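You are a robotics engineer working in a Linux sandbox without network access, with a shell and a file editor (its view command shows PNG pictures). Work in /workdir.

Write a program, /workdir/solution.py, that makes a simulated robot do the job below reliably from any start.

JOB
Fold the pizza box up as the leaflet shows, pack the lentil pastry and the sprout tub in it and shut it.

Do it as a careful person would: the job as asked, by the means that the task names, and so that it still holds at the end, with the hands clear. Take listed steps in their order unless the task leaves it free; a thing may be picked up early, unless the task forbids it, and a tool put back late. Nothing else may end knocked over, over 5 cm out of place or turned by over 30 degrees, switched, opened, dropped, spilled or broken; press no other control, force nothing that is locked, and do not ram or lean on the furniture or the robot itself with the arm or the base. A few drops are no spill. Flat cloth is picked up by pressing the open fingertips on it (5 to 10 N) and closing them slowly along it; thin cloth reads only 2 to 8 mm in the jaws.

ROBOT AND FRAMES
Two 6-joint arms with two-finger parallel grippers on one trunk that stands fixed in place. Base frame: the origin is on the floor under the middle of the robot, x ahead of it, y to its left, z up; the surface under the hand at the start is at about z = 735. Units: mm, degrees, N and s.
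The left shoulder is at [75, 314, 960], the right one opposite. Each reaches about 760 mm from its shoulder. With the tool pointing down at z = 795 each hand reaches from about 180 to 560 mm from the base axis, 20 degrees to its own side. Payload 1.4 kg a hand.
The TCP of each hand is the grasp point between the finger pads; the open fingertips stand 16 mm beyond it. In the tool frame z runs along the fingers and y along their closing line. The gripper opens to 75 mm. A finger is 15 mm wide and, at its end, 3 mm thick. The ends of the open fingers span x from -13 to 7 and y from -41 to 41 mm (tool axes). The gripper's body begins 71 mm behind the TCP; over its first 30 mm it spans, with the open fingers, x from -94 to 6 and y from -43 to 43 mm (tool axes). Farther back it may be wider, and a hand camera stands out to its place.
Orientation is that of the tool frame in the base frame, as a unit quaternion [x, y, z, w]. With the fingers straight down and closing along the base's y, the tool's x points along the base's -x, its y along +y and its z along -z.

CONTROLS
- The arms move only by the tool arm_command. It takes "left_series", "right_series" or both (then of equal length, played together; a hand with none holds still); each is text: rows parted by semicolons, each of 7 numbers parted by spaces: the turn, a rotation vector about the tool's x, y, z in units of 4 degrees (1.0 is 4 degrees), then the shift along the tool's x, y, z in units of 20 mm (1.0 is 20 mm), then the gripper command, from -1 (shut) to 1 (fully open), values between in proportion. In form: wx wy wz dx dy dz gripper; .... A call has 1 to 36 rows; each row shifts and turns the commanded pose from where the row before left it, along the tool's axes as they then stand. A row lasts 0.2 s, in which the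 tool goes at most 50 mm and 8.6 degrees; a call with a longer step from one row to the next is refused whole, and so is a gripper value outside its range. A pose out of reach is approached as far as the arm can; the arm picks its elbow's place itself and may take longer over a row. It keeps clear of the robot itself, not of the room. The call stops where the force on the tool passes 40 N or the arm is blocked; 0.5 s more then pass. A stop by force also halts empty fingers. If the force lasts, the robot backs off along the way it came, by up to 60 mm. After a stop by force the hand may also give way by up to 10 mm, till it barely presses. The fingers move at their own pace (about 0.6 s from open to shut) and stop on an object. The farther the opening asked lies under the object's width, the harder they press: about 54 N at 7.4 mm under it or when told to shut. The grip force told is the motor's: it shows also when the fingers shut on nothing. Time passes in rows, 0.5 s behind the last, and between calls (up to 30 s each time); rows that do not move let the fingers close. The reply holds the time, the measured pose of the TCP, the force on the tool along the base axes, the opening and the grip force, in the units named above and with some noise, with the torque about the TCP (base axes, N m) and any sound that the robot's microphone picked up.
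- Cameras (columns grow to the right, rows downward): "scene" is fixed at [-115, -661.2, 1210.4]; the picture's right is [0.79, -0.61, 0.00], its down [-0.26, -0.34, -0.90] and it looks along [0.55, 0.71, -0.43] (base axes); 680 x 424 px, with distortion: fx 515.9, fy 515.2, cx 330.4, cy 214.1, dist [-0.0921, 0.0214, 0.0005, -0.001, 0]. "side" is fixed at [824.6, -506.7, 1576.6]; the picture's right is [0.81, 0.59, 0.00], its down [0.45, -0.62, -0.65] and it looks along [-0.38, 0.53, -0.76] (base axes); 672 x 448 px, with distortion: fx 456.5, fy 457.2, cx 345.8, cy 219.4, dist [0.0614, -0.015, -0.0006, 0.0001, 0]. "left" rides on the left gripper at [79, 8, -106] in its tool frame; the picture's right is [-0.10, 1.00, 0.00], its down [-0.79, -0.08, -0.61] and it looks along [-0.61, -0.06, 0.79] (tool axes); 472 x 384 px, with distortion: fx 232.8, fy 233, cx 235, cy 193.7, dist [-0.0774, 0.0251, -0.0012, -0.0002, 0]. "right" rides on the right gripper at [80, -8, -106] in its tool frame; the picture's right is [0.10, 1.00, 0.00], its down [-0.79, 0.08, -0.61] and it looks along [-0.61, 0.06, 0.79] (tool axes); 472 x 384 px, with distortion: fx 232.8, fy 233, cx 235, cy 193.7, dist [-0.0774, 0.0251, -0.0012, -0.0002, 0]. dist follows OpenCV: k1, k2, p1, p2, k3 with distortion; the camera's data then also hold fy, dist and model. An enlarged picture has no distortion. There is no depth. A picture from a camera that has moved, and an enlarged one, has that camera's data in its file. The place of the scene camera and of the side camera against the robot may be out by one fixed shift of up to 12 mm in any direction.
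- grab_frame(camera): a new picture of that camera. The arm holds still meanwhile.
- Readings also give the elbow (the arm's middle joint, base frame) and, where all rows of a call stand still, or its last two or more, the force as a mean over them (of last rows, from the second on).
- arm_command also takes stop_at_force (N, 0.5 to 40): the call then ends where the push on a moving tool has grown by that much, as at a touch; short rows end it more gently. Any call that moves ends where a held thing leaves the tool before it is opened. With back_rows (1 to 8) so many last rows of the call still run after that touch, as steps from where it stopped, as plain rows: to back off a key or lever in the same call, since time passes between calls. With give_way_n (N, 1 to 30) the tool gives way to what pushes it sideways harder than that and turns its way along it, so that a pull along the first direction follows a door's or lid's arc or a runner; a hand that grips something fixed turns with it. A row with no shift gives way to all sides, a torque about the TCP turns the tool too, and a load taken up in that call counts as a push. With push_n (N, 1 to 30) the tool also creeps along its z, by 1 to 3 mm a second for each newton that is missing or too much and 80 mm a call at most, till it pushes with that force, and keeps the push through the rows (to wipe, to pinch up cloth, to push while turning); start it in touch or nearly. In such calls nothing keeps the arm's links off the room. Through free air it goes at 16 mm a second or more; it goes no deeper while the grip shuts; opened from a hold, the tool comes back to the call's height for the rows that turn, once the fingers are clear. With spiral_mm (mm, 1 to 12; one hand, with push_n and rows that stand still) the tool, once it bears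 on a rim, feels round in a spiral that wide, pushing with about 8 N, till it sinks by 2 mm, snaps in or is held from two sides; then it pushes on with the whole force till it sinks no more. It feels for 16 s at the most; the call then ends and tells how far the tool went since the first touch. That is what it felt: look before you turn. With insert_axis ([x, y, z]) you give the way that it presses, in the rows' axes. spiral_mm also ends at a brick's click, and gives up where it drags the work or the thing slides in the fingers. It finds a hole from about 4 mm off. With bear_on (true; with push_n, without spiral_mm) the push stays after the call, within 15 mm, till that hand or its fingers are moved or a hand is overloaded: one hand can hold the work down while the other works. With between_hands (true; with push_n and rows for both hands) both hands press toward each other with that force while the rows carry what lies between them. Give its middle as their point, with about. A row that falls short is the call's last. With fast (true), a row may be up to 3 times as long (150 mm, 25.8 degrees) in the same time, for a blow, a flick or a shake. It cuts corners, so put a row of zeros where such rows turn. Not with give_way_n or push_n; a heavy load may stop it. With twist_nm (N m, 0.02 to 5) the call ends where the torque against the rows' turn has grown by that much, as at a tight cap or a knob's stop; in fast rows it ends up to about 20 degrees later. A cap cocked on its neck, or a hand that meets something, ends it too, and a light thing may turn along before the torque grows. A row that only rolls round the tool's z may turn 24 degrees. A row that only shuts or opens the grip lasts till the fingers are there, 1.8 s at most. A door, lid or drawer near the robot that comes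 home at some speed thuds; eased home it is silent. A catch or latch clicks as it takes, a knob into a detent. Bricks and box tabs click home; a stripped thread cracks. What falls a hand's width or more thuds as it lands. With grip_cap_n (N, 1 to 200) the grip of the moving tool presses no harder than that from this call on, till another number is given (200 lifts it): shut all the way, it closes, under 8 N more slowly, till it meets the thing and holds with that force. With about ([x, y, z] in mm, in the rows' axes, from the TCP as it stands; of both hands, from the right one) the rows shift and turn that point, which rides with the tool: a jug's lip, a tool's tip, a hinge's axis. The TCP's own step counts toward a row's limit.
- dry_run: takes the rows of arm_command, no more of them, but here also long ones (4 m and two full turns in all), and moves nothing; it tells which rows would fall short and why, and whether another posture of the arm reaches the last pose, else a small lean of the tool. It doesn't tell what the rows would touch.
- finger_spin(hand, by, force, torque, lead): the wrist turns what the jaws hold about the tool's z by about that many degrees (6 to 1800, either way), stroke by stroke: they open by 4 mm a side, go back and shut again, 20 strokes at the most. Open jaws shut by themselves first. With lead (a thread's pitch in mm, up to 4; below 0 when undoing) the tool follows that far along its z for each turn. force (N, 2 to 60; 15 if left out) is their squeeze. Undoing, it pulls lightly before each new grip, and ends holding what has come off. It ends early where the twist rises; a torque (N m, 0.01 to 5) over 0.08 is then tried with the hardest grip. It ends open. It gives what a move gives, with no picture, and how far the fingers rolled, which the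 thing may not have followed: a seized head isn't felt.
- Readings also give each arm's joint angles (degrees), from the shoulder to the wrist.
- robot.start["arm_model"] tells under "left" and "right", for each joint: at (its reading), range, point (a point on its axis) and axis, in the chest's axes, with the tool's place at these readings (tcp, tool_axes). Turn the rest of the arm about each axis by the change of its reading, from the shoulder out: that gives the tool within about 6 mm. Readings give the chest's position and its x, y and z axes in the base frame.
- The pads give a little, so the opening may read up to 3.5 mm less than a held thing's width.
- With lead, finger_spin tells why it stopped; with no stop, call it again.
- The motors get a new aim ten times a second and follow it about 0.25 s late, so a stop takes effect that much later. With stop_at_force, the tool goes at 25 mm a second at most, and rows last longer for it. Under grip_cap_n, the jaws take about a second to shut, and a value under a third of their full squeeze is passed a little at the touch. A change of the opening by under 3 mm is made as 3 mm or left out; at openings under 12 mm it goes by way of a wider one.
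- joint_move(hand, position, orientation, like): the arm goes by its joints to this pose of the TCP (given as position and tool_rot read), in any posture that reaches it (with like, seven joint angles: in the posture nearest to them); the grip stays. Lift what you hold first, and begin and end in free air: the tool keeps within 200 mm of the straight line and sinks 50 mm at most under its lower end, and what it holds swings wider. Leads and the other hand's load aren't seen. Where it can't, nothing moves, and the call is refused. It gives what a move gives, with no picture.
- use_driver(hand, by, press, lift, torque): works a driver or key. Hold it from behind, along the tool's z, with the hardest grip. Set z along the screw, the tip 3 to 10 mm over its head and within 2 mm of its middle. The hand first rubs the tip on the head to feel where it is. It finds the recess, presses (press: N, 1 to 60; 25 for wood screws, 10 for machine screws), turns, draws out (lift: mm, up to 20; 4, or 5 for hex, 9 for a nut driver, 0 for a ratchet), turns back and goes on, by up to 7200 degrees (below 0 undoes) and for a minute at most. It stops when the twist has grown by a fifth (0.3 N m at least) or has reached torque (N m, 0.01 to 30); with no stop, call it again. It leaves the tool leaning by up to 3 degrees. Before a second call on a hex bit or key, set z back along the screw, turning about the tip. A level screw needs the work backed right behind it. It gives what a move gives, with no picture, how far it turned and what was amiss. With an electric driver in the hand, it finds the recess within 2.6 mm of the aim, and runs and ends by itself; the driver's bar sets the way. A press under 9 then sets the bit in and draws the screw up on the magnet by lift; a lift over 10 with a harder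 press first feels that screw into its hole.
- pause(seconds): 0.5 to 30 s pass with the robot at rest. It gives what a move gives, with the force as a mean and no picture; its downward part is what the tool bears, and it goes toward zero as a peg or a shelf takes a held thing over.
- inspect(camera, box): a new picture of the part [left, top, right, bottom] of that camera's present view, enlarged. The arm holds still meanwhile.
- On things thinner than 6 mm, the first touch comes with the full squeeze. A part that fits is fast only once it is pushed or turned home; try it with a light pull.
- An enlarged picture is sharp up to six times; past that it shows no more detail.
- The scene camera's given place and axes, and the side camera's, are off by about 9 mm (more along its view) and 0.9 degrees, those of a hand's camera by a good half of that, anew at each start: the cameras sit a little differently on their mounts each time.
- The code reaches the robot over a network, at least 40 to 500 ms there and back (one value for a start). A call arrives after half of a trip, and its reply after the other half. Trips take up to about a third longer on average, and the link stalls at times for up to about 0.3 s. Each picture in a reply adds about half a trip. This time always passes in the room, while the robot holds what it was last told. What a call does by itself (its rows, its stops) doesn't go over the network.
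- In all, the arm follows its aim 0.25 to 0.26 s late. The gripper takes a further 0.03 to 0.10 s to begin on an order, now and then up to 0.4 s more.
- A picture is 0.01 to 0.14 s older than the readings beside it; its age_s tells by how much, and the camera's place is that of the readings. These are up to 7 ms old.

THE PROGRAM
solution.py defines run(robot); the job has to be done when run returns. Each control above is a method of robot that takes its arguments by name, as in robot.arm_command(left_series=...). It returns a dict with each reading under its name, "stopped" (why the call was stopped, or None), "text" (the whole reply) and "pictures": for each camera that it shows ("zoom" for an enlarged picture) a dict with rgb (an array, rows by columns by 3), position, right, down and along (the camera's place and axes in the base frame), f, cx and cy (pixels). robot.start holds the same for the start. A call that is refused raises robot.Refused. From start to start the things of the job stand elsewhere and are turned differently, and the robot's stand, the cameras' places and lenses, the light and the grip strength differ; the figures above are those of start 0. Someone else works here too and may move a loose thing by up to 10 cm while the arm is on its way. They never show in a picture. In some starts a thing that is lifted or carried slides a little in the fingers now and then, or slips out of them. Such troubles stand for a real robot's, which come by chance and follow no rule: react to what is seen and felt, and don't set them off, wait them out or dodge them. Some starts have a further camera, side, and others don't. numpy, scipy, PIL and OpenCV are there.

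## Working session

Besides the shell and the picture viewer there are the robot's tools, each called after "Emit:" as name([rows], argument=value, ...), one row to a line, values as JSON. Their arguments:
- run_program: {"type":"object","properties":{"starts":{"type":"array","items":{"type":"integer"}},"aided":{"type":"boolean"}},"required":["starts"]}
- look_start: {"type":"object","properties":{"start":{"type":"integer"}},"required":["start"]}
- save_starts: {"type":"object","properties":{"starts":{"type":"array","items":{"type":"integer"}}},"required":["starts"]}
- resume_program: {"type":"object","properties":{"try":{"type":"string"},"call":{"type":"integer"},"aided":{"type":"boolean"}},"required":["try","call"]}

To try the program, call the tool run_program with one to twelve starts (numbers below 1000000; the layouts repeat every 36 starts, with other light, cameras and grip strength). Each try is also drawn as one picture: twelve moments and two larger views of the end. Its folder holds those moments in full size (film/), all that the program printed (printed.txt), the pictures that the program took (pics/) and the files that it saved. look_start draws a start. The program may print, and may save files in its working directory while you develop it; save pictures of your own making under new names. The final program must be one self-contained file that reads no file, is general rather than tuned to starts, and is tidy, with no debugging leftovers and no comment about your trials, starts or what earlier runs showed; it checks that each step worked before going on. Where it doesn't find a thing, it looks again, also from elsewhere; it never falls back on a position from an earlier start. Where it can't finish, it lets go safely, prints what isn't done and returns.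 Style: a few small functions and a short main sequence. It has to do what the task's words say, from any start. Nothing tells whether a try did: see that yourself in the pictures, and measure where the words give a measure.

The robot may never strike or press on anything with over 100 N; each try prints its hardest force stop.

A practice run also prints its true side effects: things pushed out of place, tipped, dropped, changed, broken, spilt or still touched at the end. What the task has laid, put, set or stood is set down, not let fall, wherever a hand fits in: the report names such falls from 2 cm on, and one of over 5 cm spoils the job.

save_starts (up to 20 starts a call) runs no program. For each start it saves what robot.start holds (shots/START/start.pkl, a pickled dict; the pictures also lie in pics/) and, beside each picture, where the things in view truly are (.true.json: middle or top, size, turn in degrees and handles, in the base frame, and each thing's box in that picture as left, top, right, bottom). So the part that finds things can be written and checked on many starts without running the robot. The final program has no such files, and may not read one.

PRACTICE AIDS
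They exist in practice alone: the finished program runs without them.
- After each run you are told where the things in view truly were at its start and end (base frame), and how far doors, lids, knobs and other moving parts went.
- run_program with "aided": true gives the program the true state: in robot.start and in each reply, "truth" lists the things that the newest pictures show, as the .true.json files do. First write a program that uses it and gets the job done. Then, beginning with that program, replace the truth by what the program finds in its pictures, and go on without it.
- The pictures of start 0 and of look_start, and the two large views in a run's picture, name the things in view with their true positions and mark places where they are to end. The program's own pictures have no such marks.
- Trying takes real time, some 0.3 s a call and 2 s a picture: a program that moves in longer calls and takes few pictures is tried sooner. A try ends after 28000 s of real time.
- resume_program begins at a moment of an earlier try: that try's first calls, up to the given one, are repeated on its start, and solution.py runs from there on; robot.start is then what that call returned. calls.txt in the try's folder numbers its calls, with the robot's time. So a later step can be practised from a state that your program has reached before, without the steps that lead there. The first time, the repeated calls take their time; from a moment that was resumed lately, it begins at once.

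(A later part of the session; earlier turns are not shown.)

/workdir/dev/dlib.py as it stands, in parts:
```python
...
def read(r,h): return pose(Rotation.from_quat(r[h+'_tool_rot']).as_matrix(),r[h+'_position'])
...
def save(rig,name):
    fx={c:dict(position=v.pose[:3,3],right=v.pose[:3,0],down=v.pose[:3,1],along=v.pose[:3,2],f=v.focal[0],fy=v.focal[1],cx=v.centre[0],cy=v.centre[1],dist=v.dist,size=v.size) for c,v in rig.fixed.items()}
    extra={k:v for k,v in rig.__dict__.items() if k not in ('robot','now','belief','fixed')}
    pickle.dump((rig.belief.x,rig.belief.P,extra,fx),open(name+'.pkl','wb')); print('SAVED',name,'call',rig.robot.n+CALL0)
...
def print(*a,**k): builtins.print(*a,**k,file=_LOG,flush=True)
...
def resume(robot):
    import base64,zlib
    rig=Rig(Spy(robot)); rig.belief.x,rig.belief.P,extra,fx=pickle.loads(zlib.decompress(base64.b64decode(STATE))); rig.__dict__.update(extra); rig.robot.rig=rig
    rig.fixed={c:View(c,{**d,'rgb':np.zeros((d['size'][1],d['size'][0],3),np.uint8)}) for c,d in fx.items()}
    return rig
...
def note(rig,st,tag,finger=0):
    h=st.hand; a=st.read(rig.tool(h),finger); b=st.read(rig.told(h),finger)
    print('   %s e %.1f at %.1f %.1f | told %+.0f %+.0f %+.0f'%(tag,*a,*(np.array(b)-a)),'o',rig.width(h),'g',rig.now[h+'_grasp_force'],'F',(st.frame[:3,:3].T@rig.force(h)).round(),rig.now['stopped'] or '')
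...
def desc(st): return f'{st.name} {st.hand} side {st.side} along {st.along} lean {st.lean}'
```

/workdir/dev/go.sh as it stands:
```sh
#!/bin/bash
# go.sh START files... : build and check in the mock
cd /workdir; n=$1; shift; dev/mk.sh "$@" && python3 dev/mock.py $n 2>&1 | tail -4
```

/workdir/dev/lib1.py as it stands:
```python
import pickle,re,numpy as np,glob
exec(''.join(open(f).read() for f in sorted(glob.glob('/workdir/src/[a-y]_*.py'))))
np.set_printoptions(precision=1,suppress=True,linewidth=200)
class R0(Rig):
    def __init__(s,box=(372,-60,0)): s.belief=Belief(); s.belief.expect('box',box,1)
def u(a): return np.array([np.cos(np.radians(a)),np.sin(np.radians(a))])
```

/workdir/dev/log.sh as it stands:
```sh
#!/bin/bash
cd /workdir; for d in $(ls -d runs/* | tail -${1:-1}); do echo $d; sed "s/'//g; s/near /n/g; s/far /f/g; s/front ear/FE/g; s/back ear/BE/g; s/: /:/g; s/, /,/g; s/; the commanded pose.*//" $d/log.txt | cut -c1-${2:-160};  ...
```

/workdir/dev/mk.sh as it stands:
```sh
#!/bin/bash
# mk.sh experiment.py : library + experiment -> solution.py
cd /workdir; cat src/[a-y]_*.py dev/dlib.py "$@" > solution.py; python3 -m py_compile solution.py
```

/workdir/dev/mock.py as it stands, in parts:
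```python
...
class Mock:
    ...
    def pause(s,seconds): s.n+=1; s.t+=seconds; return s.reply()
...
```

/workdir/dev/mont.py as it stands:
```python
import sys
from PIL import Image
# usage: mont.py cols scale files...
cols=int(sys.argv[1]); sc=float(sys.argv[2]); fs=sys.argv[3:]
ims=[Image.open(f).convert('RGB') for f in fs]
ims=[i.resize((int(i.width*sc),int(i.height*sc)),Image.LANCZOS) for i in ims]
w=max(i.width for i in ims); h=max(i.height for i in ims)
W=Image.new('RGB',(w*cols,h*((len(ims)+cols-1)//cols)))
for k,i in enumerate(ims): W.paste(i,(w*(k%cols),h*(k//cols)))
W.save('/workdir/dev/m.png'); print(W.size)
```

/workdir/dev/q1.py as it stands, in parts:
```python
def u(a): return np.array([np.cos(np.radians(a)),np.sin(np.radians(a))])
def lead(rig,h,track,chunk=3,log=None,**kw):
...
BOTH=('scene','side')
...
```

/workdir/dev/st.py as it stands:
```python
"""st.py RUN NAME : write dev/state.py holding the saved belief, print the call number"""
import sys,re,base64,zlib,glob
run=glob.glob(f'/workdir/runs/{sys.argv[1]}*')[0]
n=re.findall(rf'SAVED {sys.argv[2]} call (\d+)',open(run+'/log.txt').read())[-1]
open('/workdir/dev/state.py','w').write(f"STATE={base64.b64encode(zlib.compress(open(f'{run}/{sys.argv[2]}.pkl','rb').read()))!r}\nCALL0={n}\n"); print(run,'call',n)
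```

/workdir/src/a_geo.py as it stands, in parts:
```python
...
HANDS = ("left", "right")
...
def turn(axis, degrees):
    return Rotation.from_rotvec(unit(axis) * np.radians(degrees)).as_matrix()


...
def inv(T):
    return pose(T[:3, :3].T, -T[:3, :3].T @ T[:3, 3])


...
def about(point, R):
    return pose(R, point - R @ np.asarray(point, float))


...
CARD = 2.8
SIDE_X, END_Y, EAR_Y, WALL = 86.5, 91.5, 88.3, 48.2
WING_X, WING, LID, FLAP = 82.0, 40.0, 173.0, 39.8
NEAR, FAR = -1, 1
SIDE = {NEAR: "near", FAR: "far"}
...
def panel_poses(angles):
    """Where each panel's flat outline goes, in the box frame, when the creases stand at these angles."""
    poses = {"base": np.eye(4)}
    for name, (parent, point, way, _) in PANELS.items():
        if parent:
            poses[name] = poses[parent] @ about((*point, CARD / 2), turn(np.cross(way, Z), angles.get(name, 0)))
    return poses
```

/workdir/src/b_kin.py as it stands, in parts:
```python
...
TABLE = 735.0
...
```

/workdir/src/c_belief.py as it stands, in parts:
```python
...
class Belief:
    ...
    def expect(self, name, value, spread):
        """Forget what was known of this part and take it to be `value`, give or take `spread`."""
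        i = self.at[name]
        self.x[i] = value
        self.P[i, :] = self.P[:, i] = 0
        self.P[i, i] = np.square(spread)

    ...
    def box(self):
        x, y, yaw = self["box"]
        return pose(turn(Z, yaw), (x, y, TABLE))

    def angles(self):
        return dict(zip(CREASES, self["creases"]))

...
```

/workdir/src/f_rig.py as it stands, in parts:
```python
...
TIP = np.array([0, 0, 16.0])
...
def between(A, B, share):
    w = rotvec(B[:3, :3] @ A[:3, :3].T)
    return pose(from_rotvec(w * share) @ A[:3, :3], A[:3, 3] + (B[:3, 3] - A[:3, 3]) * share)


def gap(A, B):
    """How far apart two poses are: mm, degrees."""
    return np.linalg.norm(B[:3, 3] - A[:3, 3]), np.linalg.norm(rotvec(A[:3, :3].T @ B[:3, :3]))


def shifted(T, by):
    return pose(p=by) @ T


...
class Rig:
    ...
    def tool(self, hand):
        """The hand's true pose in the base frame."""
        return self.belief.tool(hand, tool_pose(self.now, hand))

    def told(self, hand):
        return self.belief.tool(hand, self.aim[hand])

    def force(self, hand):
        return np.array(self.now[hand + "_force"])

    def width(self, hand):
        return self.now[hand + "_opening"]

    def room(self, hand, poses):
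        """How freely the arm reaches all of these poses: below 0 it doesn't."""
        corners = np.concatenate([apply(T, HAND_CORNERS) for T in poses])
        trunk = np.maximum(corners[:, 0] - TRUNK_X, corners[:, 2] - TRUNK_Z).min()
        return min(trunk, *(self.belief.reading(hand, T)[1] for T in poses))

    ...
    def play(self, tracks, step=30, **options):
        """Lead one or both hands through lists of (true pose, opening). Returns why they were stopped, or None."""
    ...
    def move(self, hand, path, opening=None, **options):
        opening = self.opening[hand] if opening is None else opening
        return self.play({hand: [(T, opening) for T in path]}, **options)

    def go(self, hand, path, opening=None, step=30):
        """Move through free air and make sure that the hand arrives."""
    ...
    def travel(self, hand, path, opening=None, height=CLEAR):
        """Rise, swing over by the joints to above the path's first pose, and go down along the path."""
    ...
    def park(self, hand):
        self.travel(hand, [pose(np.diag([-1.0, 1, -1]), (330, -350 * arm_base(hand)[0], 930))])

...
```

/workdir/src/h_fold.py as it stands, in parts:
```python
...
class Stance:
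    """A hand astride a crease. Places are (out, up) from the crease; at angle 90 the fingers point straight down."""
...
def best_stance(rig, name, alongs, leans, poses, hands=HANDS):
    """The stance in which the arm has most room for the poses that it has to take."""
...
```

```bash
cd /workdir; cat > dev/q2.py <<'E'
from itertools import product
class Grasp:
    """A hand that holds a panel by its faces: the tips at a point of the flat blank, pointing along a heading."""
    def __init__(self,belief,name,hand,point,heading,side):
        self.belief,self.name,self.hand=belief,name,hand; self.desc=f'{name} {hand} {point} head {heading} side {side}'
        z=np.array([*u(heading),0]); R=np.column_stack([np.cross(side*Z,z),side*Z,z]); self.T=pose(R,(*point,CARD/2)-R@TIP)
    def pose(self,angles={},back=0):
        return self.belief.box()@panel_poses({**self.belief.angles(),**angles})[self.name]@self.T@pose(p=-Z*back)
    def path(self,keys,n=12):
        now=self.belief.angles(); out=[]
        for a,b in zip(keys,keys[1:]):
            out+=[self.pose({k:a.get(k,now[k])+(b.get(k,now[k])-a.get(k,now[k]))*s for k in {*a,*b}}) for s in np.linspace(0,1,n+1)[1:]]
        return out
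def best_grasp(rig,name,hands,points,headings,keys):
    def merit(c):
        g,cost=c; room=rig.room(g.hand,[g.pose(keys[0],50),g.pose(keys[0])]+g.path(keys,4)); g.room=room
        return min(room,8)+room/30-cost
    g=max(((Grasp(rig.belief,name,h,p,a,side),i/2+abs(a-headings[0])/10) for h in hands for i,p in enumerate(points) for a in headings for side in (1,-1)),key=merit)[0]
    print('grasp',g.desc,'room %.0f'%g.room); return g
def lag(rig,h,tag): print('   ',tag,h,'lag',(rig.told(h)-rig.tool(h))[:3,3].round(),'%.1f'%gap(rig.told(h),rig.tool(h))[1],'F',rig.force(h).round(),'o',rig.width(h),rig.now['stopped'] or '')
def look(rig,tag,upd=False,p=(0,-120,60),mm=260): return (sync if upd else show)(rig,tag,p,mm,BOTH)
def hold_front(rig):
    st=Stance(rig.belief,'front','left',1,0,0); T=st.pose(90,-3.4,18)
    rig.travel('left',[shifted(T,Z*50),T],36); rig.move('left',[T,T],0); lag(rig,'left','pinch'); return T
def raise_lid(rig,T):
    b=rig.belief; B=b.box(); keys=[{'back':22,'lid':5,'flap':5},{'back':90,'lid':14,'flap':8},{'back':48,'lid':3,'flap':0}]
    g=best_grasp(rig,'flap',('right',),[(0,-330)],(90,75,105,60,120),keys)
    tilt=lambda a: B@about((0,END_Y+CARD/2,0),turn(X,-a))@inv(B)
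    rig.go('left',[tilt(a)@T for a in (5,10,14)]); look(rig,'tilted')
    G=tilt(14)@g.pose({'back':-4,'lid':-2,'flap':12})
    rig.travel('right',[G@pose(p=-Z*50),G],70); rig.move('right',[G,G,G],0); lag(rig,'right','flap'); look(rig,'gripped')
    rig.play({'left':[(tilt(14*(1-s))@T,0) for s in np.linspace(0,1,8)],'right':[(tilt(14*(1-s))@g.pose({'back':-4+26*s,'lid':-2+7*s,'flap':12-7*s}),0) for s in np.linspace(0,1,8)]}); look(rig,'level')
    rig.move('right',g.path(keys[:2],14)); lag(rig,'right','up'); lag(rig,'left','up'); look(rig,'up')
    rig.robot.pause(seconds=4); rig.move('right',g.path(keys[1:],8))
    rig.play({'right':[(g.pose(keys[2]),40),(g.pose(keys[2]),60),(g.pose(keys[2],55),60)]}); b.expect('back',46,6); look(rig,'rest',True)
def roll_wing(rig,s,top=162):
    name=SIDE[s]+' wing'; keys=[{name:rig.belief[name][0]},{name:top},{name:.62*(top-16)}]
    g=best_grasp(rig,name,('right',),[(s*112,-276)],[90+s*a for a in (10,0,20,30,-10)],keys); h=g.hand
    rig.travel(h,[g.pose({},60),g.pose()],45,height=240); rig.move(h,[g.pose()]*3,0); lag(rig,h,'gripped'); look(rig,'gripped')
    rig.move(h,g.path(keys[:2],20)); lag(rig,h,'top'); look(rig,'top'); rig.robot.pause(seconds=5)
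    rig.move(h,g.path(keys[1:],9)); rig.play({h:[(g.pose(keys[2]),20),(g.pose(keys[2]),24),(g.pose(keys[2],85),24)]})
    rig.belief.expect(name,90,6); look(rig,'rest',True)
def bend_flap(rig,top=115):
    back=rig.belief['back'][0]; keys=[{},{'flap':top,'back':22},{'flap':.62*(top-16),'back':back}]
    g=best_grasp(rig,'flap',('right',),[(0,-330)],(90,75,105,60,120),keys); h=g.hand
    rig.travel(h,[g.pose({},60),g.pose()],50,height=240); rig.move(h,[g.pose()]*3,0); lag(rig,h,'gripped'); look(rig,'gripped')
    rig.move(h,g.path(keys[:2],16)); lag(rig,h,'top'); look(rig,'top')
    rig.move(h,g.path(keys[1:],9)); rig.play({h:[(g.pose(keys[2]),20),(g.pose(keys[2]),40),(g.pose(keys[2],60),40)]})
    rig.belief.expect('flap',60,6); look(rig,'rest',True)
E
cat > dev/e23.py <<'E'
def run(robot):
    rig=resume(robot); look(rig,'start',True)
    T=hold_front(rig); raise_lid(rig,T); save(rig,'lid')
    for s in (NEAR,FAR): roll_wing(rig,s)
    save(rig,'wings'); bend_flap(rig)
    rig.play({'left':[(T,20),(T,30),(shifted(T,Z*60),30)]}); rig.park('left'); look(rig,'end',True); save(rig,'flap')
E
python3 dev/st.py 045 front; dev/go.sh 32 dev/state.py dev/p2.py dev/q[12].py dev/e23.py; grep -i room /tmp/mock/log.txt
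```

```text
/workdir/runs/045_start32 call 471
mock ok 74 calls 114 s
grasp flap right (0, -330) head 60 side 1 room 19
grasp near wing right (-112, -276) head 80 side 1 room -8
grasp far wing right (112, -276) head 100 side -1 room -33
grasp flap right (0, -330) head 75 side 1 room 10
```

```bash
cd /workdir; cat > /tmp/r.py <<'E'
exec(open('/workdir/dev/lib1.py').read()); exec(open('/workdir/dev/q2.py').read())
for box in ((362,-58,0),(400,-58,0),(380,0,0),(380,-58,-25),(380,-58,25)):
  rig=R0(box)
  for s in (NEAR,FAR):
    name=SIDE[s]+' wing'; out=[]
    for back0,back1,a,side,h in product((46,),(30,46,60,75,90),(-20,-10,0,10,20,30,45),(1,-1),HANDS):
        g=Grasp(rig.belief,name,h,(s*112,-276),90+s*a,side)
        P=[g.pose({'back':back0+(back1-back0)*k,name:162*k}) for k in np.linspace(0,1,7)]
        r=[rig.room(h,[T]) for T in P]; out.append((round(min(r)),back1,a,side,h,np.round(r).astype(int).tolist()))
    out.sort(reverse=True); print(box,name); [print('   ',o) for o in out[:2]]; print('   ',[o for o in out if 0<=o[2]<=20][0])
E
python3 /tmp/r.py
```

```text
(362, -58, 0) near wing
    (16, 30, -10, 1, 'right', [19, 16, 16, 16, 19, 22, 16])
    (15, 30, 0, 1, 'right', [26, 26, 25, 24, 22, 21, 15])
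    (15, 30, 0, 1, 'right', [26, 26, 25, 24, 22, 21, 15])
(362, -58, 0) far wing
    (-15, 90, 0, 1, 'right', [9, 13, 17, 20, 21, 8, -15])
    (-19, 90, -10, 1, 'right', [29, 30, 28, 24, 20, 3, -19])
    (-15, 90, 0, 1, 'right', [9, 13, 17, 20, 21, 8, -15])
(400, -58, 0) near wing
    (10, 30, 10, 1, 'right', [28, 37, 34, 29, 23, 17, 10])
    (10, 30, 0, 1, 'right', [26, 25, 24, 23, 21, 20, 10])
    (10, 30, 10, 1, 'right', [28, 37, 34, 29, 23, 17, 10])
(400, -58, 0) far wing
    (-18, 90, 0, 1, 'right', [-6, 3, 9, 14, 16, 6, -18])
    (-21, 90, -10, 1, 'right', [24, 24, 22, 19, 15, 1, -21])
    (-18, 90, 0, 1, 'right', [-6, 3, 9, 14, 16, 6, -18])
(380, 0, 0) near wing
    (3, 30, 20, 1, 'right', [12, 27, 32, 39, 33, 17, 3])
    (2, 30, 10, 1, 'right', [28, 36, 38, 40, 34, 20, 2])
    (3, 30, 20, 1, 'right', [12, 27, 32, 39, 33, 17, 3])
(380, 0, 0) far wing
    (-9, 90, 0, 1, 'right', [15, 16, 18, 18, 18, 15, -9])
    (-13, 90, -10, 1, 'right', [38, 36, 32, 26, 19, 10, -13])
    (-9, 90, 0, 1, 'right', [15, 16, 18, 18, 18, 15, -9])
(380, -58, -25) near wing
    (-24, 30, 30, 1, 'right', [-24, -4, -3, -1, 4, 5, -14])
    (-26, 90, 10, -1, 'right', [-26, 7, 18, 33, 25, 17, 12])
    (-26, 90, 10, -1, 'right', [-26, 7, 18, 33, 25, 17, 12])
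(380, -58, -25) far wing
    (16, 90, 10, 1, 'right', [27, 27, 26, 25, 25, 25, 16])
    (12, 90, 20, 1, 'right', [12, 13, 14, 16, 19, 23, 20])
    (16, 90, 10, 1, 'right', [27, 27, 26, 25, 25, 25, 16])
(380, -58, 25) near wing
    (-2, 46, 0, 1, 'right', [-2, -2, -2, -1, -1, 0, 0])
    (-7, 60, 0, 1, 'right', [-2, 0, 3, 5, 8, 10, -7])
    (-2, 46, 0, 1, 'right', [-2, -2, -2, -1, -1, 0, 0])
(380, -58, 25) far wing
    (-30, 90, -10, -1, 'right', [-29, -5, -9, -18, -19, -24, -30])
    (-32, 90, 0, -1, 'right', [-32, -21, -19, -16, -15, -11, -11])
    (-32, 90, 0, -1, 'right', [-32, -21, -19, -16, -15, -11, -11])
```

```bash
cd /workdir; cat > /tmp/r.py <<'E'
exec(open('/workdir/dev/lib1.py').read()); exec(open('/workdir/dev/q2.py').read())
for box in ((362,-58,0),(372,-58,-15),(372,-30,-15),(372,-20,0)):
  rig=R0(box)
  for s in (NEAR,FAR):
   for pre in (0,35):
    name=SIDE[s]+' wing'; out=[]
    for back0,back1,a,side,h in product((46,),(30,46,60,75,88),(0,10,20,30),(1,-1),('right',)):
        g=Grasp(rig.belief,name,h,(s*112,-276),90+s*a,side)
        P=[g.pose({'back':back0+(back1-back0)*k,name:pre+(162-pre)*k}) for k in np.linspace(0,1,6)]
        r=[rig.room(h,[T]) for T in P]; out.append((round(min(r)),back1,a,side,np.round(r).astype(int).tolist()))
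    out.sort(reverse=True); print(box,name,pre,out[0],[o for o in out if o[3]!=out[0][3]][0])
E
python3 /tmp/r.py
```

```text
(362, -58, 0) near wing 0 (15, 30, 0, 1, [26, 25, 24, 23, 21, 15]) (-30, 88, 10, -1, [-23, -30, 28, 25, 17, 11])
(362, -58, 0) near wing 35 (15, 30, 0, 1, [27, 26, 24, 23, 21, 15]) (-16, 88, 30, -1, [-16, 32, 25, 9, -4, -11])
(362, -58, 0) far wing 0 (-17, 88, 0, 1, [9, 14, 18, 21, 11, -17]) (-29, 88, 20, -1, [-29, -15, 2, 19, 28, 35])
(362, -58, 0) far wing 35 (-3, 88, 20, -1, [-3, 7, 18, 26, 32, 35]) (-13, 88, 10, 1, [-4, 9, 19, 25, 9, -13])
(372, -58, -15) near wing 0 (-15, 30, 20, 1, [-15, 0, 11, -6, -9, 2]) (-34, 88, 0, -1, [-34, -1, 36, 35, 29, 22])
(372, -58, -15) near wing 35 (11, 75, 20, -1, [11, 27, 32, 24, 17, 14]) (4, 30, 30, 1, [13, 9, 8, 10, 11, 4])
(372, -58, -15) far wing 0 (4, 88, 10, 1, [14, 17, 20, 24, 27, 4]) (-32, 88, 30, -1, [-32, -24, -13, 4, 26, 39])
(372, -58, -15) far wing 35 (6, 88, 20, 1, [6, 14, 20, 26, 30, 8]) (-13, 88, 30, -1, [-13, -7, 3, 16, 31, 39])
(372, -30, -15) near wing 0 (-15, 30, 20, 1, [-15, 0, 11, -6, -9, 1]) (-40, 88, 20, -1, [-40, 20, 35, 20, 7, 2])
(372, -30, -15) near wing 35 (12, 60, 30, -1, [12, 25, 33, 24, 17, 13]) (0, 30, 30, 1, [12, 9, 8, 10, 7, 0])
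(372, -30, -15) far wing 0 (7, 88, 10, 1, [19, 20, 21, 23, 26, 7]) (-36, 88, 30, -1, [-36, -28, -17, -1, 23, 36])
(372, -30, -15) far wing 35 (9, 88, 20, 1, [9, 15, 20, 25, 29, 11]) (-17, 88, 30, -1, [-17, -11, -2, 12, 29, 36])
(372, -20, 0) near wing 0 (7, 30, 10, 1, [28, 37, 39, 33, 26, 7]) (-31, 88, 0, -1, [-31, -27, 27, 31, 26, 20])
(372, -20, 0) near wing 35 (7, 30, 10, 1, [37, 39, 35, 30, 23, 7]) (2, 46, 30, -1, [4, 29, 35, 23, 11, 2])
(372, -20, 0) far wing 0 (-12, 88, 0, 1, [13, 16, 19, 21, 16, -12]) (-34, 88, 20, -1, [-34, -20, -3, 17, 25, 32])
(372, -20, 0) far wing 35 (-9, 88, 20, -1, [-9, 2, 15, 24, 29, 32]) (-9, 88, 10, 1, [-1, 10, 18, 24, 14, -9])
```

```bash
cd /workdir; python3 - <<'E'
s=open('dev/q2.py').read()
a=s.index("def roll_wing"); b=s.index("    rig.travel(h,[g.pose({},60),g.pose()],45")
s=s[:a]+'''def carry_box(rig,place):
    D=pose(turn(Z,place[2]),(*place[:2],TABLE))@inv(rig.belief.box()); T=rig.tool('left')
    rig.go('left',[between(T,D@T,k) for k in (.25,.5,.75,1)],step=12); rig.belief.expect('box',place,[3,3,2]); look(rig,'carried',True)
def roll_wing(rig,s,top=162):
    carry_box(rig,{NEAR:(365,-58,0),FAR:(380,-45,-25)}[s])
    name=SIDE[s]+' wing'; back=rig.belief['back'][0]; keys=[{},{name:top,'back':{NEAR:32,FAR:84}[s]},{name:.62*(top-16)}]
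    g=best_grasp(rig,name,('right',),[(s*112,-276)],[90+s*a for a in (10,0,20,30,-10)],keys); h=g.hand
'''+s[b:]
s=s.replace("def bend_flap(rig,top=115):\n","def bend_flap(rig,top=115):\n    carry_box(rig,(372,-50,0))\n")
open('dev/q2.py','w').write(s)
E
sed -i "s/^    rig.play({'left':\[(T,20)/    T=rig.told('left'); rig.play({'left':[(T,20)/" dev/e23.py; dev/go.sh 32 dev/state.py dev/p2.py dev/q[12].py dev/e23.py; grep -i room /tmp/mock/log.txt
```

```text
mock ok 83 calls 118 s
grasp flap right (0, -330) head 60 side 1 room 19
grasp near wing right (-112, -276) head 80 side 1 room 9
grasp far wing right (112, -276) head 100 side 1 room 10
grasp flap right (0, -330) head 75 side 1 room 13
```

Emit:
resume_program(try="045_start32", call=471, aided=true)

```text
start 32: the program ran to its end; ended at 759 s after 94 calls; force stops 0; side effects: none; picture: runs/046_start32/film.png
truly, at the start (base frame, mm): pizza box middle [417.0, -25.0, 736.0], turned 175.0 degrees; lentil pastry middle [325.0, 228.0, 749.0], turned -87.0 degrees; pizza box inside top [417.0, -26.0, 738.0], turned 175.0 degrees; sprout tub middle [452.0, 219.0, 752.0], turned -93.0 degrees; pizza box right back ear middle [297.0, -129.0, 736.0], turned to 0.0 degrees (shut 90.0, open 0.0); pizza box right side middle [307.0, -14.0, 736.0], turned to 0.0 degrees (shut 90.0, open 0.0); pizza box back wall middle [407.0, -140.0, 736.0], turned to -0.0 degrees (shut 90.0, open 0.0); pizza box right lid wing middle [296.0, -244.0, 736.0], turned to 0.0 degrees (shut 90.0, open 0.0); pizza box right front ear middle [318.0, 102.0, 736.0], turned to -0.0 degrees (shut 90.0, open 0.0); pizza box inner wall middle [433.0, 145.0, 736.0], turned to 0.0 degrees (shut 90.0, open 0.0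); pizza box lid middle [396.0, -250.0, 736.0], turned to 0.0 degrees (shut 90.0, open 0.0); pizza box front wall middle [428.0, 91.0, 736.0], turned to -0.0 degrees (shut 90.0, open 0.0); pizza box wall top middle [431.0, 118.0, 736.0], turned to -0.0 degrees (shut 90.0, open 0.0); pizza box left back ear middle [517.0, -150.0, 736.0], turned to 0.0 degrees (shut 90.0, open 0.0); pizza box left side middle [528.0, -35.0, 736.0], turned to 0.0 degrees (shut 90.0, open 0.0); pizza box left lid wing middle [496.0, -263.0, 736.0], turned to 0.0 degrees (shut 90.0, open 0.0)
truly, at the end (base frame, mm): pizza box middle [373.0, -49.0, 736.0], turned -180.0 degrees; lentil pastry middle [325.0, 228.0, 749.0], turned -87.0 degrees; pizza box inside top [373.0, -51.0, 738.0], turned -180.0 degrees; sprout tub middle [452.0, 219.0, 752.0], turned -93.0 degrees; pizza box lid flap middle [374.0, -316.0, 886.0], turned to 57.7 degrees (shut 90.0, open 0.0); pizza box lid middle [374.0, -251.0, 813.0], turned to 10.7 degrees (shut 90.0, open 0.0); pizza box right lid wing middle [273.0, -254.0, 815.0], turned to 0.2 degrees (shut 90.0, open 0.0); pizza box left lid wing middle [456.0, -241.0, 829.0], turned to 90.1 degrees (shut 90.0, open 0.0); pizza box back wall middle [373.0, -162.0, 748.0], turned to 27.8 degrees (shut 90.0, open 0.0); pizza box right back ear middle [313.0, -137.0, 761.0], turned to 89.9 degrees (shut 90.0, open 0.0); pizza box left back ear middle [433.0, -136.0, 761.0], turned to 91.7 degrees (shut 90.0, open 0.0); pizza box right side middle [286.0, -49.0, 761.0], turned to 88.9 degrees (shut 90.0, open 0.0); pizza box left side middle [459.0, -48.0, 761.0], turned to 88.9 degrees (shut 90.0, open 0.0); pizza box wall top middle [372.0, 40.0, 785.0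], turned to 81.3 degrees (shut 90.0, open 0.0); pizza box front wall middle [372.0, 43.0, 761.0], turned to 89.5 degrees (shut 90.0, open 0.0); pizza box inner wall middle [372.0, 36.0, 762.0], turned to 97.7 degrees (shut 90.0, open 0.0)
truly, parts that move: pizza box right back ear turns from 90 (shut) to 0 (open) degrees: 0 at the start, 0 to 90 on the way, 89.9 at the end; pizza box right side turns from 90 (shut) to 0 (open) degrees: 0 at the start, 0 to 90.2 on the way, 88.9 at the end; pizza box back wall turns from 90 (shut) to 0 (open) degrees: -0 at the start, -0 to 33.4 on the way, 27.8 at the end; pizza box right lid wing turns from 90 (shut) to 0 (open) degrees: 0 at the start, 0 to 0.2 on the way, 0.2 at the end; pizza box right front ear turns from 90 (shut) to 0 (open) degrees: -0 at the start, -0 to 108.4 on the way, 89.6 at the end; pizza box inner wall turns from 90 (shut) to 0 (open) degrees: 0 at the start, 0 to 108.3 on the way, 97.7 at the end; pizza box lid turns from 90 (shut) to 0 (open) degrees: 0 at the start, -1.2 to 27.6 on the way, 10.7 at the end; pizza box front wall turns from 90 (shut) to 0 (open) degrees: -0 at the start, -0 to 90.6 on the way, 89.5 at the end
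```

```bash
cd /workdir; dev/log.sh 1 150
```

```text
runs/046_start32
start [362,-58,1,736,0] {front:90,top:80,near:89,nFE:90,nBE:90,far:89,fBE:92}
    pinch left lag [-0. -0.  1.] 0.2 F [-1.  2.  1.] o 8.6 
grasp flap right (0,-330) head 60 side 1 room 19
tilted [361,-52,1,757,13] {inner:100,fFE:90}
   # 13 right hand out of reach,approached as fas the arm can:row 18 (row 18:joint 4 at its end (1 is at the shoulder); short by 7.0 mm and 4.0 degree
    flap right lag [-1. -0. -0.] 0.3 F [ 1. -3. -0.] o 2.2 
gripped  {flap:9}
level [361,-57,0,738,1] {lid:13,flap:3}
    up right lag [-6.  1. -3.] 1.9 F [-1. -4. -1.] o 2.2 
    up left lag [-1. -1.  1.] 0.9 F [-2.  2.  0.] o 8.6 
up [359,-56,-1,737,0] {lid:28,flap:5}
rest [360,-58,1,737,0] {lid:11,flap:-1}
SAVED lid call 502
carried [362,-57,0,738,1] {}
grasp nwing right (-112,-276) head 80 side 1 room -3
    gripped right lag [ 1. -0.  1.] 0.2 F [ 0.  0. -0.] o 0.0 
gripped  {}
    top right lag [1. 1. 1.] 0.7 F [-4.  1.  0.] o 0.0 
top  {lid:9}
rest [364,-57,0,737,0] {}
carried [379,-47,-25,737,0] {back:29}
grasp fwing right (112,-276) head 100 side 1 room 11
    gripped right lag [-0.  0.  0.] 0.5 F [ 1. -0. -1.] o 1.8 
gripped  {}
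    top right lag [ 1.  3. -1.] 2.7 F [ 0. -0.  0.] o 1.8 
top [382,-49,-23,737,1] {lid:19,flap:-13,fwing:156}
rest [380,-47,-25,737,0] {lid:9,flap:-1,fwing:90}
SAVED wings call 542
carried [373,-47,0,736,0] {}
grasp flap right (0,-330) head 75 side 1 room 7
    gripped right lag [ 0. -0.  1.] 0.3 F [-2. -0. -0.] o 2.2 
gripped  {}
    top right lag [-0. -0. -2.] 0.7 F [-2. -3.  2.] o 2.2 
top  {back:20,lid:11,flap:114}
rest [373,-49,0,736,0] {flap:58}
end  {back:28}
SAVED flap call 565
```

```bash
cd /workdir; cat > dev/q3.py <<'E'
def spanning(st,outer,inner):
    d=np.subtract(outer,inner); o=np.hypot(*d)
    return st.pose(90+np.degrees(np.arctan2(d[1],d[0])),*outer,o/2),o
def on_lid(back,lid,s): return WALL*u(back)+s*u(back+lid)+CARD/2*u(back+lid-90)
def close_lid(rig):
    b=rig.belief; back0,lid0,a0=(b[n][0] for n in ('back','lid','flap'))
    F=Stance(b,'front','left',1,0,0)
    keys=[(back0,lid0,155,42),(50,10,150,45),(70,12,140,50),(90,14,110,55),(90,28,80,55),(90,42,60,55),(90,54,55,55),(90,62,55,55),(90,62,55,55)]
    def track(st): return [(st.pose(e,*on_lid(bk,l,s),-3),0) for bk,l,s,e in keys]
    st=best_stance(rig,'back',(0,),range(-30,31,10),lambda s:[T for T,_ in track(s)]+[s.pose(50,2,25,-3)],('right',)); K=track(st)
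    print(desc(st),rig.room('right',[T for T,_ in K]))
    T=F.pose(50,2,14,-3); rig.travel('left',[T@pose(p=-Z*30),T],0)
    out,up=on_lid(back0,lid0,155)+14*u(back0+lid0-90); T=st.pose(42,out,up,-3)
    rig.travel('right',[T@pose(p=-Z*60),T],0,height=240)
    lead(rig,'right',K,2,lambda i:(note(rig,st,'key %d'%i,-3),look(rig,'   ')))
    save(rig,'over'); tuck_flap(rig,st)
def tuck_flap(rig,st):
    b=rig.belief; F=Stance(b,'front','left',1,0,0); a0=b['flap'][0]; look(rig,'over',True)
    def ridge(psi,a,r=21,off=0):
        C=np.array([-2*END_Y,WALL])+LID*u(psi)
        return C+r*u(psi-a)+(CARD/2+off)*u(psi-a+90),C-18*u(psi)+CARD/2*u(psi+90)
    T,o=spanning(F,*ridge(22,a0))
    rig.travel('left',[shifted(T,Z*70),shifted(T,Z*40)],o,height=190); rig.move('left',[T],step=10); note(rig,F,'ridge',o/2); look(rig,'   ')
    rig.move('right',[shifted(rig.told('right'),Z*15),st.pose(50,25,75,-3),st.pose(50,22,30,-3)],step=15); look(rig,'   ')
    lead(rig,'right',[(st.pose(50,k,30,-3),0) for k in (8,2.5,1.5)],1); note(rig,st,'backstop',-3); look(rig,'   ')
    K=[spanning(F,*ridge(*k)) for k in ((20,68),(19,78),(17,88),(16,96),(15,101),(15,101),(12,101),(9.5,101))]
    lead(rig,'left',K,1,lambda i:(note(rig,F,'key %d'%i,rig.width('left')/2),look(rig,'   ',False,(0,0,50),170)) if i%2 else None)
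    K=[(F.pose(e,*ridge(psi,90)[1],-o/2),o) for psi,e,o in ((9.5,60,45),(6,70,50),(3,75,50),(0,80,50),(-1,80,50))]
    lead(rig,'left',K,2,lambda i:(note(rig,F,'down %d'%i,-rig.width('left')/2),look(rig,'   ',False,(0,0,50),170)))
    rig.robot.pause(seconds=5); rig.move('right',[st.pose(50,30,40,-3)]); rig.move('left',[shifted(rig.tool('left'),Z*z) for z in (5,50)],step=8); look(rig,'free',False,(0,0,50),170)
    rig.park('left'); rig.park('right'); rig.robot.pause(seconds=20); look(rig,'later',True,(0,0,50),170); save(rig,'shut')
E
cat > dev/e24.py <<'E'
def run(robot):
    rig=resume(robot); look(rig,'start',True)
    roll_wing(rig,NEAR); bend_flap(rig)
    T=rig.told('left'); rig.play({'left':[(T,20),(T,30),(shifted(T,Z*60),30)]}); look(rig,'flap',True); save(rig,'flap')
    close_lid(rig)
E
python3 dev/st.py 046 wings; dev/go.sh 32 dev/state.py dev/p2.py dev/q[123].py dev/e24.py; grep -i "room\|lean" /tmp/mock/log.txt
```

```text
/workdir/runs/046_start32 call 542
mock ok 113 calls 137 s
grasp near wing right (-112, -276) head 90 side 1 room -1
grasp flap right (0, -330) head 60 side 1 room 28
back right side -1 along 0 lean 0 13.281141643586466
```

```bash
cd /workdir; sed -i "s/{NEAR:32,FAR:84}\[s\]}/{NEAR:30,FAR:84}[s]-rig.belief['lid'][0]}/" dev/q2.py; dev/go.sh 32 dev/state.py dev/p2.py dev/q[123].py dev/e24.py; grep -i "room\|lean" /tmp/mock/log.txt
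```

```text
mock ok 113 calls 137 s
grasp near wing right (-112, -276) head 90 side 1 room 5
grasp flap right (0, -330) head 60 side 1 room 28
back right side -1 along 0 lean 0 13.281141643586466
```

Emit:
resume_program(try="046_start32", call=542, aided=true)

```text
start 32: the program crashed; ended at 775 s after 32 calls; force stops 0; side effects: pie box front is still touched; pie box inner is still touched; picture: runs/047_start32/film.png
truly, at the start (base frame, mm): pizza box middle [417.0, -25.0, 736.0], turned 175.0 degrees; lentil pastry middle [325.0, 228.0, 749.0], turned -87.0 degrees; pizza box inside top [417.0, -26.0, 738.0], turned 175.0 degrees; sprout tub middle [452.0, 219.0, 752.0], turned -93.0 degrees; pizza box right back ear middle [297.0, -129.0, 736.0], turned to 0.0 degrees (shut 90.0, open 0.0); pizza box right side middle [307.0, -14.0, 736.0], turned to 0.0 degrees (shut 90.0, open 0.0); pizza box back wall middle [407.0, -140.0, 736.0], turned to -0.0 degrees (shut 90.0, open 0.0); pizza box right lid wing middle [296.0, -244.0, 736.0], turned to 0.0 degrees (shut 90.0, open 0.0); pizza box right front ear middle [318.0, 102.0, 736.0], turned to -0.0 degrees (shut 90.0, open 0.0); pizza box inner wall middle [433.0, 145.0, 736.0], turned to 0.0 degrees (shut 90.0, open 0.0); pizza box lid middle [396.0, -250.0, 736.0], turned to 0.0 degrees (shut 90.0, open 0.0); pizza box front wall middle [428.0, 91.0, 736.0], turned to -0.0 degrees (shut 90.0, open 0.0); pizza box wall top middle [431.0, 118.0, 736.0], turned to -0.0 degrees (shut 90.0, open 0.0); pizza box left back ear middle [517.0, -150.0, 736.0], turned to 0.0 degrees (shut 90.0, open 0.0); pizza box left side middle [528.0, -35.0, 736.0], turned to 0.0 degrees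 (shut 90.0, open 0.0); pizza box left lid wing middle [496.0, -263.0, 736.0], turned to 0.0 degrees (shut 90.0, open 0.0)
truly, at the end (base frame, mm): pizza box middle [374.0, -48.0, 747.0], turned -179.0 degrees; lentil pastry middle [325.0, 228.0, 749.0], turned -87.0 degrees; pizza box inside top [374.0, -49.0, 748.0], turned -179.0 degrees; sprout tub middle [452.0, 219.0, 752.0], turned -93.0 degrees; pizza box inner wall middle [375.0, 38.0, 769.0], turned to 89.8 degrees (shut 90.0, open 0.0); pizza box front wall middle [374.0, 45.0, 769.0], turned to 89.5 degrees (shut 90.0, open 0.0); pizza box wall top middle [377.0, 42.0, 792.0], turned to 90.9 degrees (shut 90.0, open 0.0); pizza box left side middle [463.0, -45.0, 763.0], turned to 89.3 degrees (shut 90.0, open 0.0); pizza box right side middle [290.0, -48.0, 779.0], turned to 89.3 degrees (shut 90.0, open 0.0); pizza box right lid wing middle [293.0, -275.0, 786.0], turned to 70.4 degrees (shut 90.0, open 0.0); pizza box left back ear middle [438.0, -133.0, 768.0], turned to 91.7 degrees (shut 90.0, open 0.0); pizza box right back ear middle [319.0, -136.0, 779.0], turned to 89.9 degrees (shut 90.0, open 0.0); pizza box lid flap middle [380.0, -374.0, 747.0], turned to -5.1 degrees (shut 90.0, open 0.0); pizza box back wall middle [377.0, -161.0, 760.0], turned to 23.8 degrees (shut 90.0, open 0.0); pizza box lid middle [379.0, -269.0, 760.0], turned to -31.8 degrees (shut 90.0, open 0.0); pizza box left lid wing middle [463.0, -272.0, 771.0], turned to 90.1 degrees (shut 90.0, open 0.0)
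truly, parts that move: pizza box right back ear turns from 90 (shut) to 0 (open) degrees: 0 at the start, 0 to 90 on the way, 89.9 at the end; pizza box right side turns from 90 (shut) to 0 (open) degrees: 0 at the start, 0 to 89.3 on the way, 89.3 at the end; pizza box back wall turns from 90 (shut) to 0 (open) degrees: -0 at the start, -0 to 78.6 on the way, 23.8 at the end; pizza box right lid wing turns from 90 (shut) to 0 (open) degrees: 0 at the start, 0 to 121 on the way, 70.4 at the end; pizza box right front ear turns from 90 (shut) to 0 (open) degrees: -0 at the start, -0 to 89.9 on the way, 89.6 at the end; pizza box inner wall turns from 90 (shut) to 0 (open) degrees: 0 at the start, 0 to 99.7 on the way, 89.8 at the end; pizza box lid turns from 90 (shut) to 0 (open) degrees: 0 at the start, -58.7 to 27.6 on the way, -31.8 at the end; pizza box front wall turns from 90 (shut) to 0 (open) degrees: -0 at the start, -0 to 90.5 on the way, 89.5 at the end
Traceback (most recent call last):
  File "solution.py", line 910, in run
    roll_wing(rig,NEAR); bend_flap(rig)
                         ~~~~~~~~~^^^^^
  File "solution.py", line 873, in bend_flap
    rig.travel(h,[g.pose({},60),g.pose()],50,height=240); rig.move(h,[g.pose()]*3,0); lag(rig,h,'gripped'); look(rig,'gripped')
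    ~~~~~~~~~~^^^^^^^^^^^^^^^^^^^^^^^^^^^^^^^^^^^^^^^^^^
  File "solution.py", line 536, in travel
    self.go(hand, swing + [above, path[0]], opening, step=40)
    ~~~~~~~^^^^^^^^^^^^^^^^^^^^^^^^^^^^^^^^^^^^^^^^^^^^^^^^^^
  File "solution.py", line 518, in go
    raise Trouble(f"the {hand} hand did not get where it has to go")
<run_path>.Trouble: the right hand did not get where it has to go
```

```bash
cd /workdir; dev/log.sh 1 150
```

```text
runs/047_start32
start [380,-47,-25,737,0] {front:90,top:81,inner:99,back:28,lid:9,near:89,nFE:90,nBE:90,far:89,fFE:90,fBE:92,fwing:90}
carried [366,-55,0,736,0] {}
grasp nwing right (-112,-276) head 90 side 1 room 2
   # 8 right hand out of reach,approached as fas the arm can:row 5 (row 5:joint 4 at its end (1 is at the shoulder); short by 4.0 mm and 3.0 degrees)
    gripped right lag [ 0. -1.  0.] 0.4 F [ 1. -1.  0.] o 2.2 
gripped  {}
    top right lag [44. -7.  8.] 28.1 F [-8.  4.  0.] o 10.4 
top [360,-57,-7,764,14] {top:85,inner:96,back:22,lid:-25,flap:-11,nwing:119}
rest [370,-70,-1,748,6] {top:91,inner:90,back:24,lid:-33,flap:-5,nwing:70}
carried [375,-49,1,747,6] {}
grasp flap right (0,-330) head 60 side -1 room -48
   # 29 right hand out of reach,approached as fas the arm can:row 2 (row 2:joint 4 at its end (1 is at the shoulder); short by 7.0 mm and 3.0 degrees)
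   # 30 right hand out of reach,approached as fas the arm can:row 4 (row 4:joint 4 at its end (1 is at the shoulder); short by 14.0 mm and 7.0 degrees
   # 31 right hand out of reach,approached as fas the arm can:row 3 (row 3:joint 4 at its end (1 is at the shoulder); short by 15.0 mm and 7.0 degrees
   # 32 right hand out of reach,approached as fas the arm can:row 2 (row 2:joint 4 at its end (1 is at the shoulder); short by 15.0 mm and 7.0 degrees
```

```bash
cd /workdir; sed -n '8,16p' runs/047_start32/spy.txt | cut -c1-330; ls runs/047_start32/pics/*zoom.png | tail -12 | head -8 | tr '\n' ' '; python3 dev/mont.py 2 0.8 $(ls runs/047_start32/pics/*zoom.png | tail -8 | head -4)
```

```text
8 arm_command {'right_series': 19} 737.9 [('r', [310.4, -343.4, 994.3], [1.6, -1.5, 1.6], 44.6)] ['right hand out of reach, approached as far as the arm can: row 5 (row 5: joint 4 at its end (1 is at the shoulder); short by 4.0 mm and 3.0 degrees)', 'stops so far: 2, the hardest at 40 N']
9 arm_command {'right_series': 8} 740.0 [('r', [264.2, -357.4, 895.1], [-0.1, 1.3, 1.5], 44.6)] ['stops so far: 2, the hardest at 40 N']
10 arm_command {'right_series': 1} 740.9 [('r', [264.8, -355.7, 894.1], [2.4, -3.2, -1.4], 44.6)] ['stops so far: 2, the hardest at 40 N']
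11 arm_command {'right_series': 7} 742.8 [('r', [263.8, -307.2, 857.7], [1.4, -1.5, -0.7], 44.6)] ['stops so far: 2, the hardest at 40 N']
12 arm_command {'right_series': 3} 744.3 [('r', [263.9, -307.2, 857.8], [0.9, -1.2, 0.2], 2.2)] ['stops so far: 2, the hardest at 40 N']
13 inspect {'camera': 'scene', 'box': [108, 152, 418, 348]} None [] 
14 inspect {'camera': 'side', 'box': [251, 180, 511, 343]} None [] 
15 arm_command {'right_series': 36} 752.3 [('r', [280.9, -308.8, 841.0], [-7.4, 5.8, -0.2], 6.5)] ['stops so far: 2, the hardest at 40 N']
16 arm_command {'right_series': 4} 753.7 [('r', [279.5, -309.6, 838.2], [-8.5, 3.9, 0.0], 10.4)] ['stops so far: 2, the hardest at 40 N']
runs/047_start32/pics/604_zoom.png runs/047_start32/pics/605_zoom.png runs/047_start32/pics/609_zoom.png runs/047_start32/pics/610_zoom.png runs/047_start32/pics/617_zoom.png runs/047_start32/pics/618_zoom.png runs/047_start32/pics/621_zoom.png runs/047_start32/pics/622_zoom.png (1088, 716)
```

View /workdir/dev/m.png

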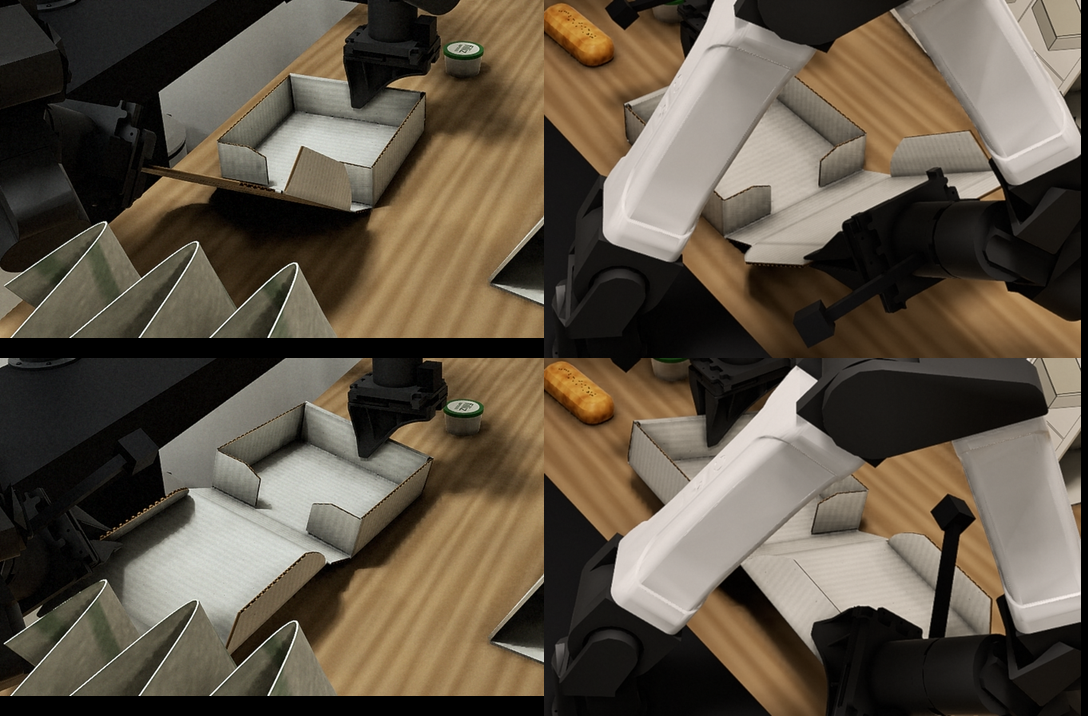

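```bash
cd /workdir; cat > /tmp/r.py <<'E'
exec(open('/workdir/dev/lib1.py').read()); exec(open('/workdir/dev/q2.py').read())
for s in (NEAR,FAR):
  name=SIDE[s]+' wing'
  for pre in (0,25):
    out=[]
    for box in product((350,400),(-60,-10),(-45,-30,-15,0,15,30)):
      rig=R0(box)
      for back1,a in product((38,60,85),(0,15,30)):
        g=Grasp(rig.belief,name,'right',(s*112,-276),90+s*a,s)
        r=[]
        for k in np.linspace(0,1,6):
            r.append(rig.room('right',[g.pose({'back':38+(back1-38)*k,name:pre+(162-pre)*k})]))
            if r[-1]<-12: break
        r.append(rig.room('right',[g.pose({'back':38,name:pre},60)]))
        out.append((round(min(r)),box,back1,a,np.round(r).astype(int).tolist()))
    out.sort(reverse=True); print(name,pre); [print('   ',o) for o in out[:5]]
E
python3 /tmp/r.py
```

```text
near wing 0
    (-14, (400, -60, 0), 85, 15, [-14, -6])
    (-14, (400, -60, 0), 60, 15, [-14, -6])
    (-14, (400, -60, 0), 38, 15, [-14, -6])
    (-15, (350, -10, 15), 85, 30, [-15, 5])
    (-15, (350, -10, 15), 60, 30, [-15, 5])
near wing 25
    (-22, (350, -60, 30), 85, 0, [-22, -22])
    (-22, (350, -60, 30), 60, 0, [-22, -22])
    (-22, (350, -60, 30), 38, 0, [-22, -22])
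    (-26, (350, -60, 30), 85, 15, [-26, -21])
    (-26, (350, -60, 30), 60, 15, [-26, -21])
far wing 0
    (24, (350, -10, -30), 85, 0, [29, 42, 50, 43, 35, 24, 37])
    (23, (400, -10, -45), 85, 15, [23, 47, 39, 30, 24, 23, 36])
    (23, (400, -10, -45), 60, 15, [23, 29, 43, 46, 42, 34, 36])
    (23, (400, -60, -45), 85, 15, [23, 42, 36, 31, 27, 27, 25])
    (23, (400, -60, -45), 60, 15, [23, 29, 43, 44, 38, 28, 25])
far wing 25
    (24, (350, -10, -30), 85, 0, [25, 42, 48, 43, 35, 24, 24])
    (21, (400, -10, -30), 85, 15, [38, 37, 34, 31, 29, 27, 21])
    (21, (350, -10, -30), 85, 15, [39, 39, 36, 33, 30, 29, 21])
    (21, (350, -10, -30), 60, 15, [39, 42, 46, 43, 36, 24, 21])
    (20, (400, -10, -45), 60, 30, [37, 38, 38, 40, 44, 39, 20])
```

```bash
cd /workdir; cat > /tmp/r.py <<'E'
exec(open('/workdir/dev/lib1.py').read()); exec(open('/workdir/dev/q2.py').read())
s=NEAR; name=SIDE[s]+' wing'
for side,pre,leans in ((1,0,(45,60,75)),(1,25,(45,60,75)),(-1,45,(0,15,30)),(-1,60,(0,15,30))):
    out=[]
    for box in product((350,400,440),(-60,-10),(-45,-30,-15,0,15,30)):
      rig=R0(box)
      for back1,a in product((20,38,60,85),leans):
        g=Grasp(rig.belief,name,'right',(s*112,-276),90+s*a,side)
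        r=[]
        for k in np.linspace(0,1,6):
            r.append(rig.room('right',[g.pose({'back':38+(back1-38)*k,name:pre+(162-pre)*k})]))
            if r[-1]<-12: break
        r.append(rig.room('right',[g.pose({'back':38,name:pre},50)]))
        out.append((round(min(r)),box,back1,a,np.round(r).astype(int).tolist()))
    out.sort(reverse=True); print(side,pre); [print('   ',o) for o in out[:4]]
E
python3 /tmp/r.py
```

```text
1 0
    (-12, (440, -60, 30), 20, 45, [24, 44, 29, -12, 15])
    (-12, (400, -60, 15), 20, 60, [19, 25, 44, 27, -12, -4])
    (-12, (350, -60, 30), 38, 60, [16, 37, 49, 27, -12, 18])
    (-13, (400, -10, 15), 38, 60, [12, 18, 42, 24, -13, -4])
1 25
    (0, (440, -10, -15), 20, 45, [0, 14, 17, 11, 8, 3, 5])
    (-3, (440, -60, -15), 20, 45, [2, 15, 31, 22, 15, -3, 5])
    (-4, (350, -10, 0), 20, 45, [-2, 11, 29, 31, 14, -4, 5])
    (-6, (350, -10, 0), 38, 45, [-2, 11, 33, 17, 4, -6, 5])
-1 45
    (13, (440, -10, -15), 38, 30, [14, 31, 44, 32, 22, 13, 20])
    (11, (440, -10, -15), 60, 15, [14, 31, 45, 36, 29, 25, 11])
    (11, (440, -10, -15), 38, 15, [14, 26, 38, 44, 37, 32, 11])
    (11, (440, -10, -15), 20, 15, [14, 23, 33, 39, 33, 24, 11])
-1 60
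    (22, (440, -10, -15), 60, 15, [22, 37, 43, 35, 28, 25, 25])
    (22, (440, -10, -15), 38, 15, [22, 33, 43, 42, 36, 32, 25])
    (22, (440, -10, -15), 20, 15, [22, 30, 38, 38, 33, 24, 25])
    (16, (400, -10, -15), 60, 15, [16, 30, 43, 36, 31, 29, 25])
```

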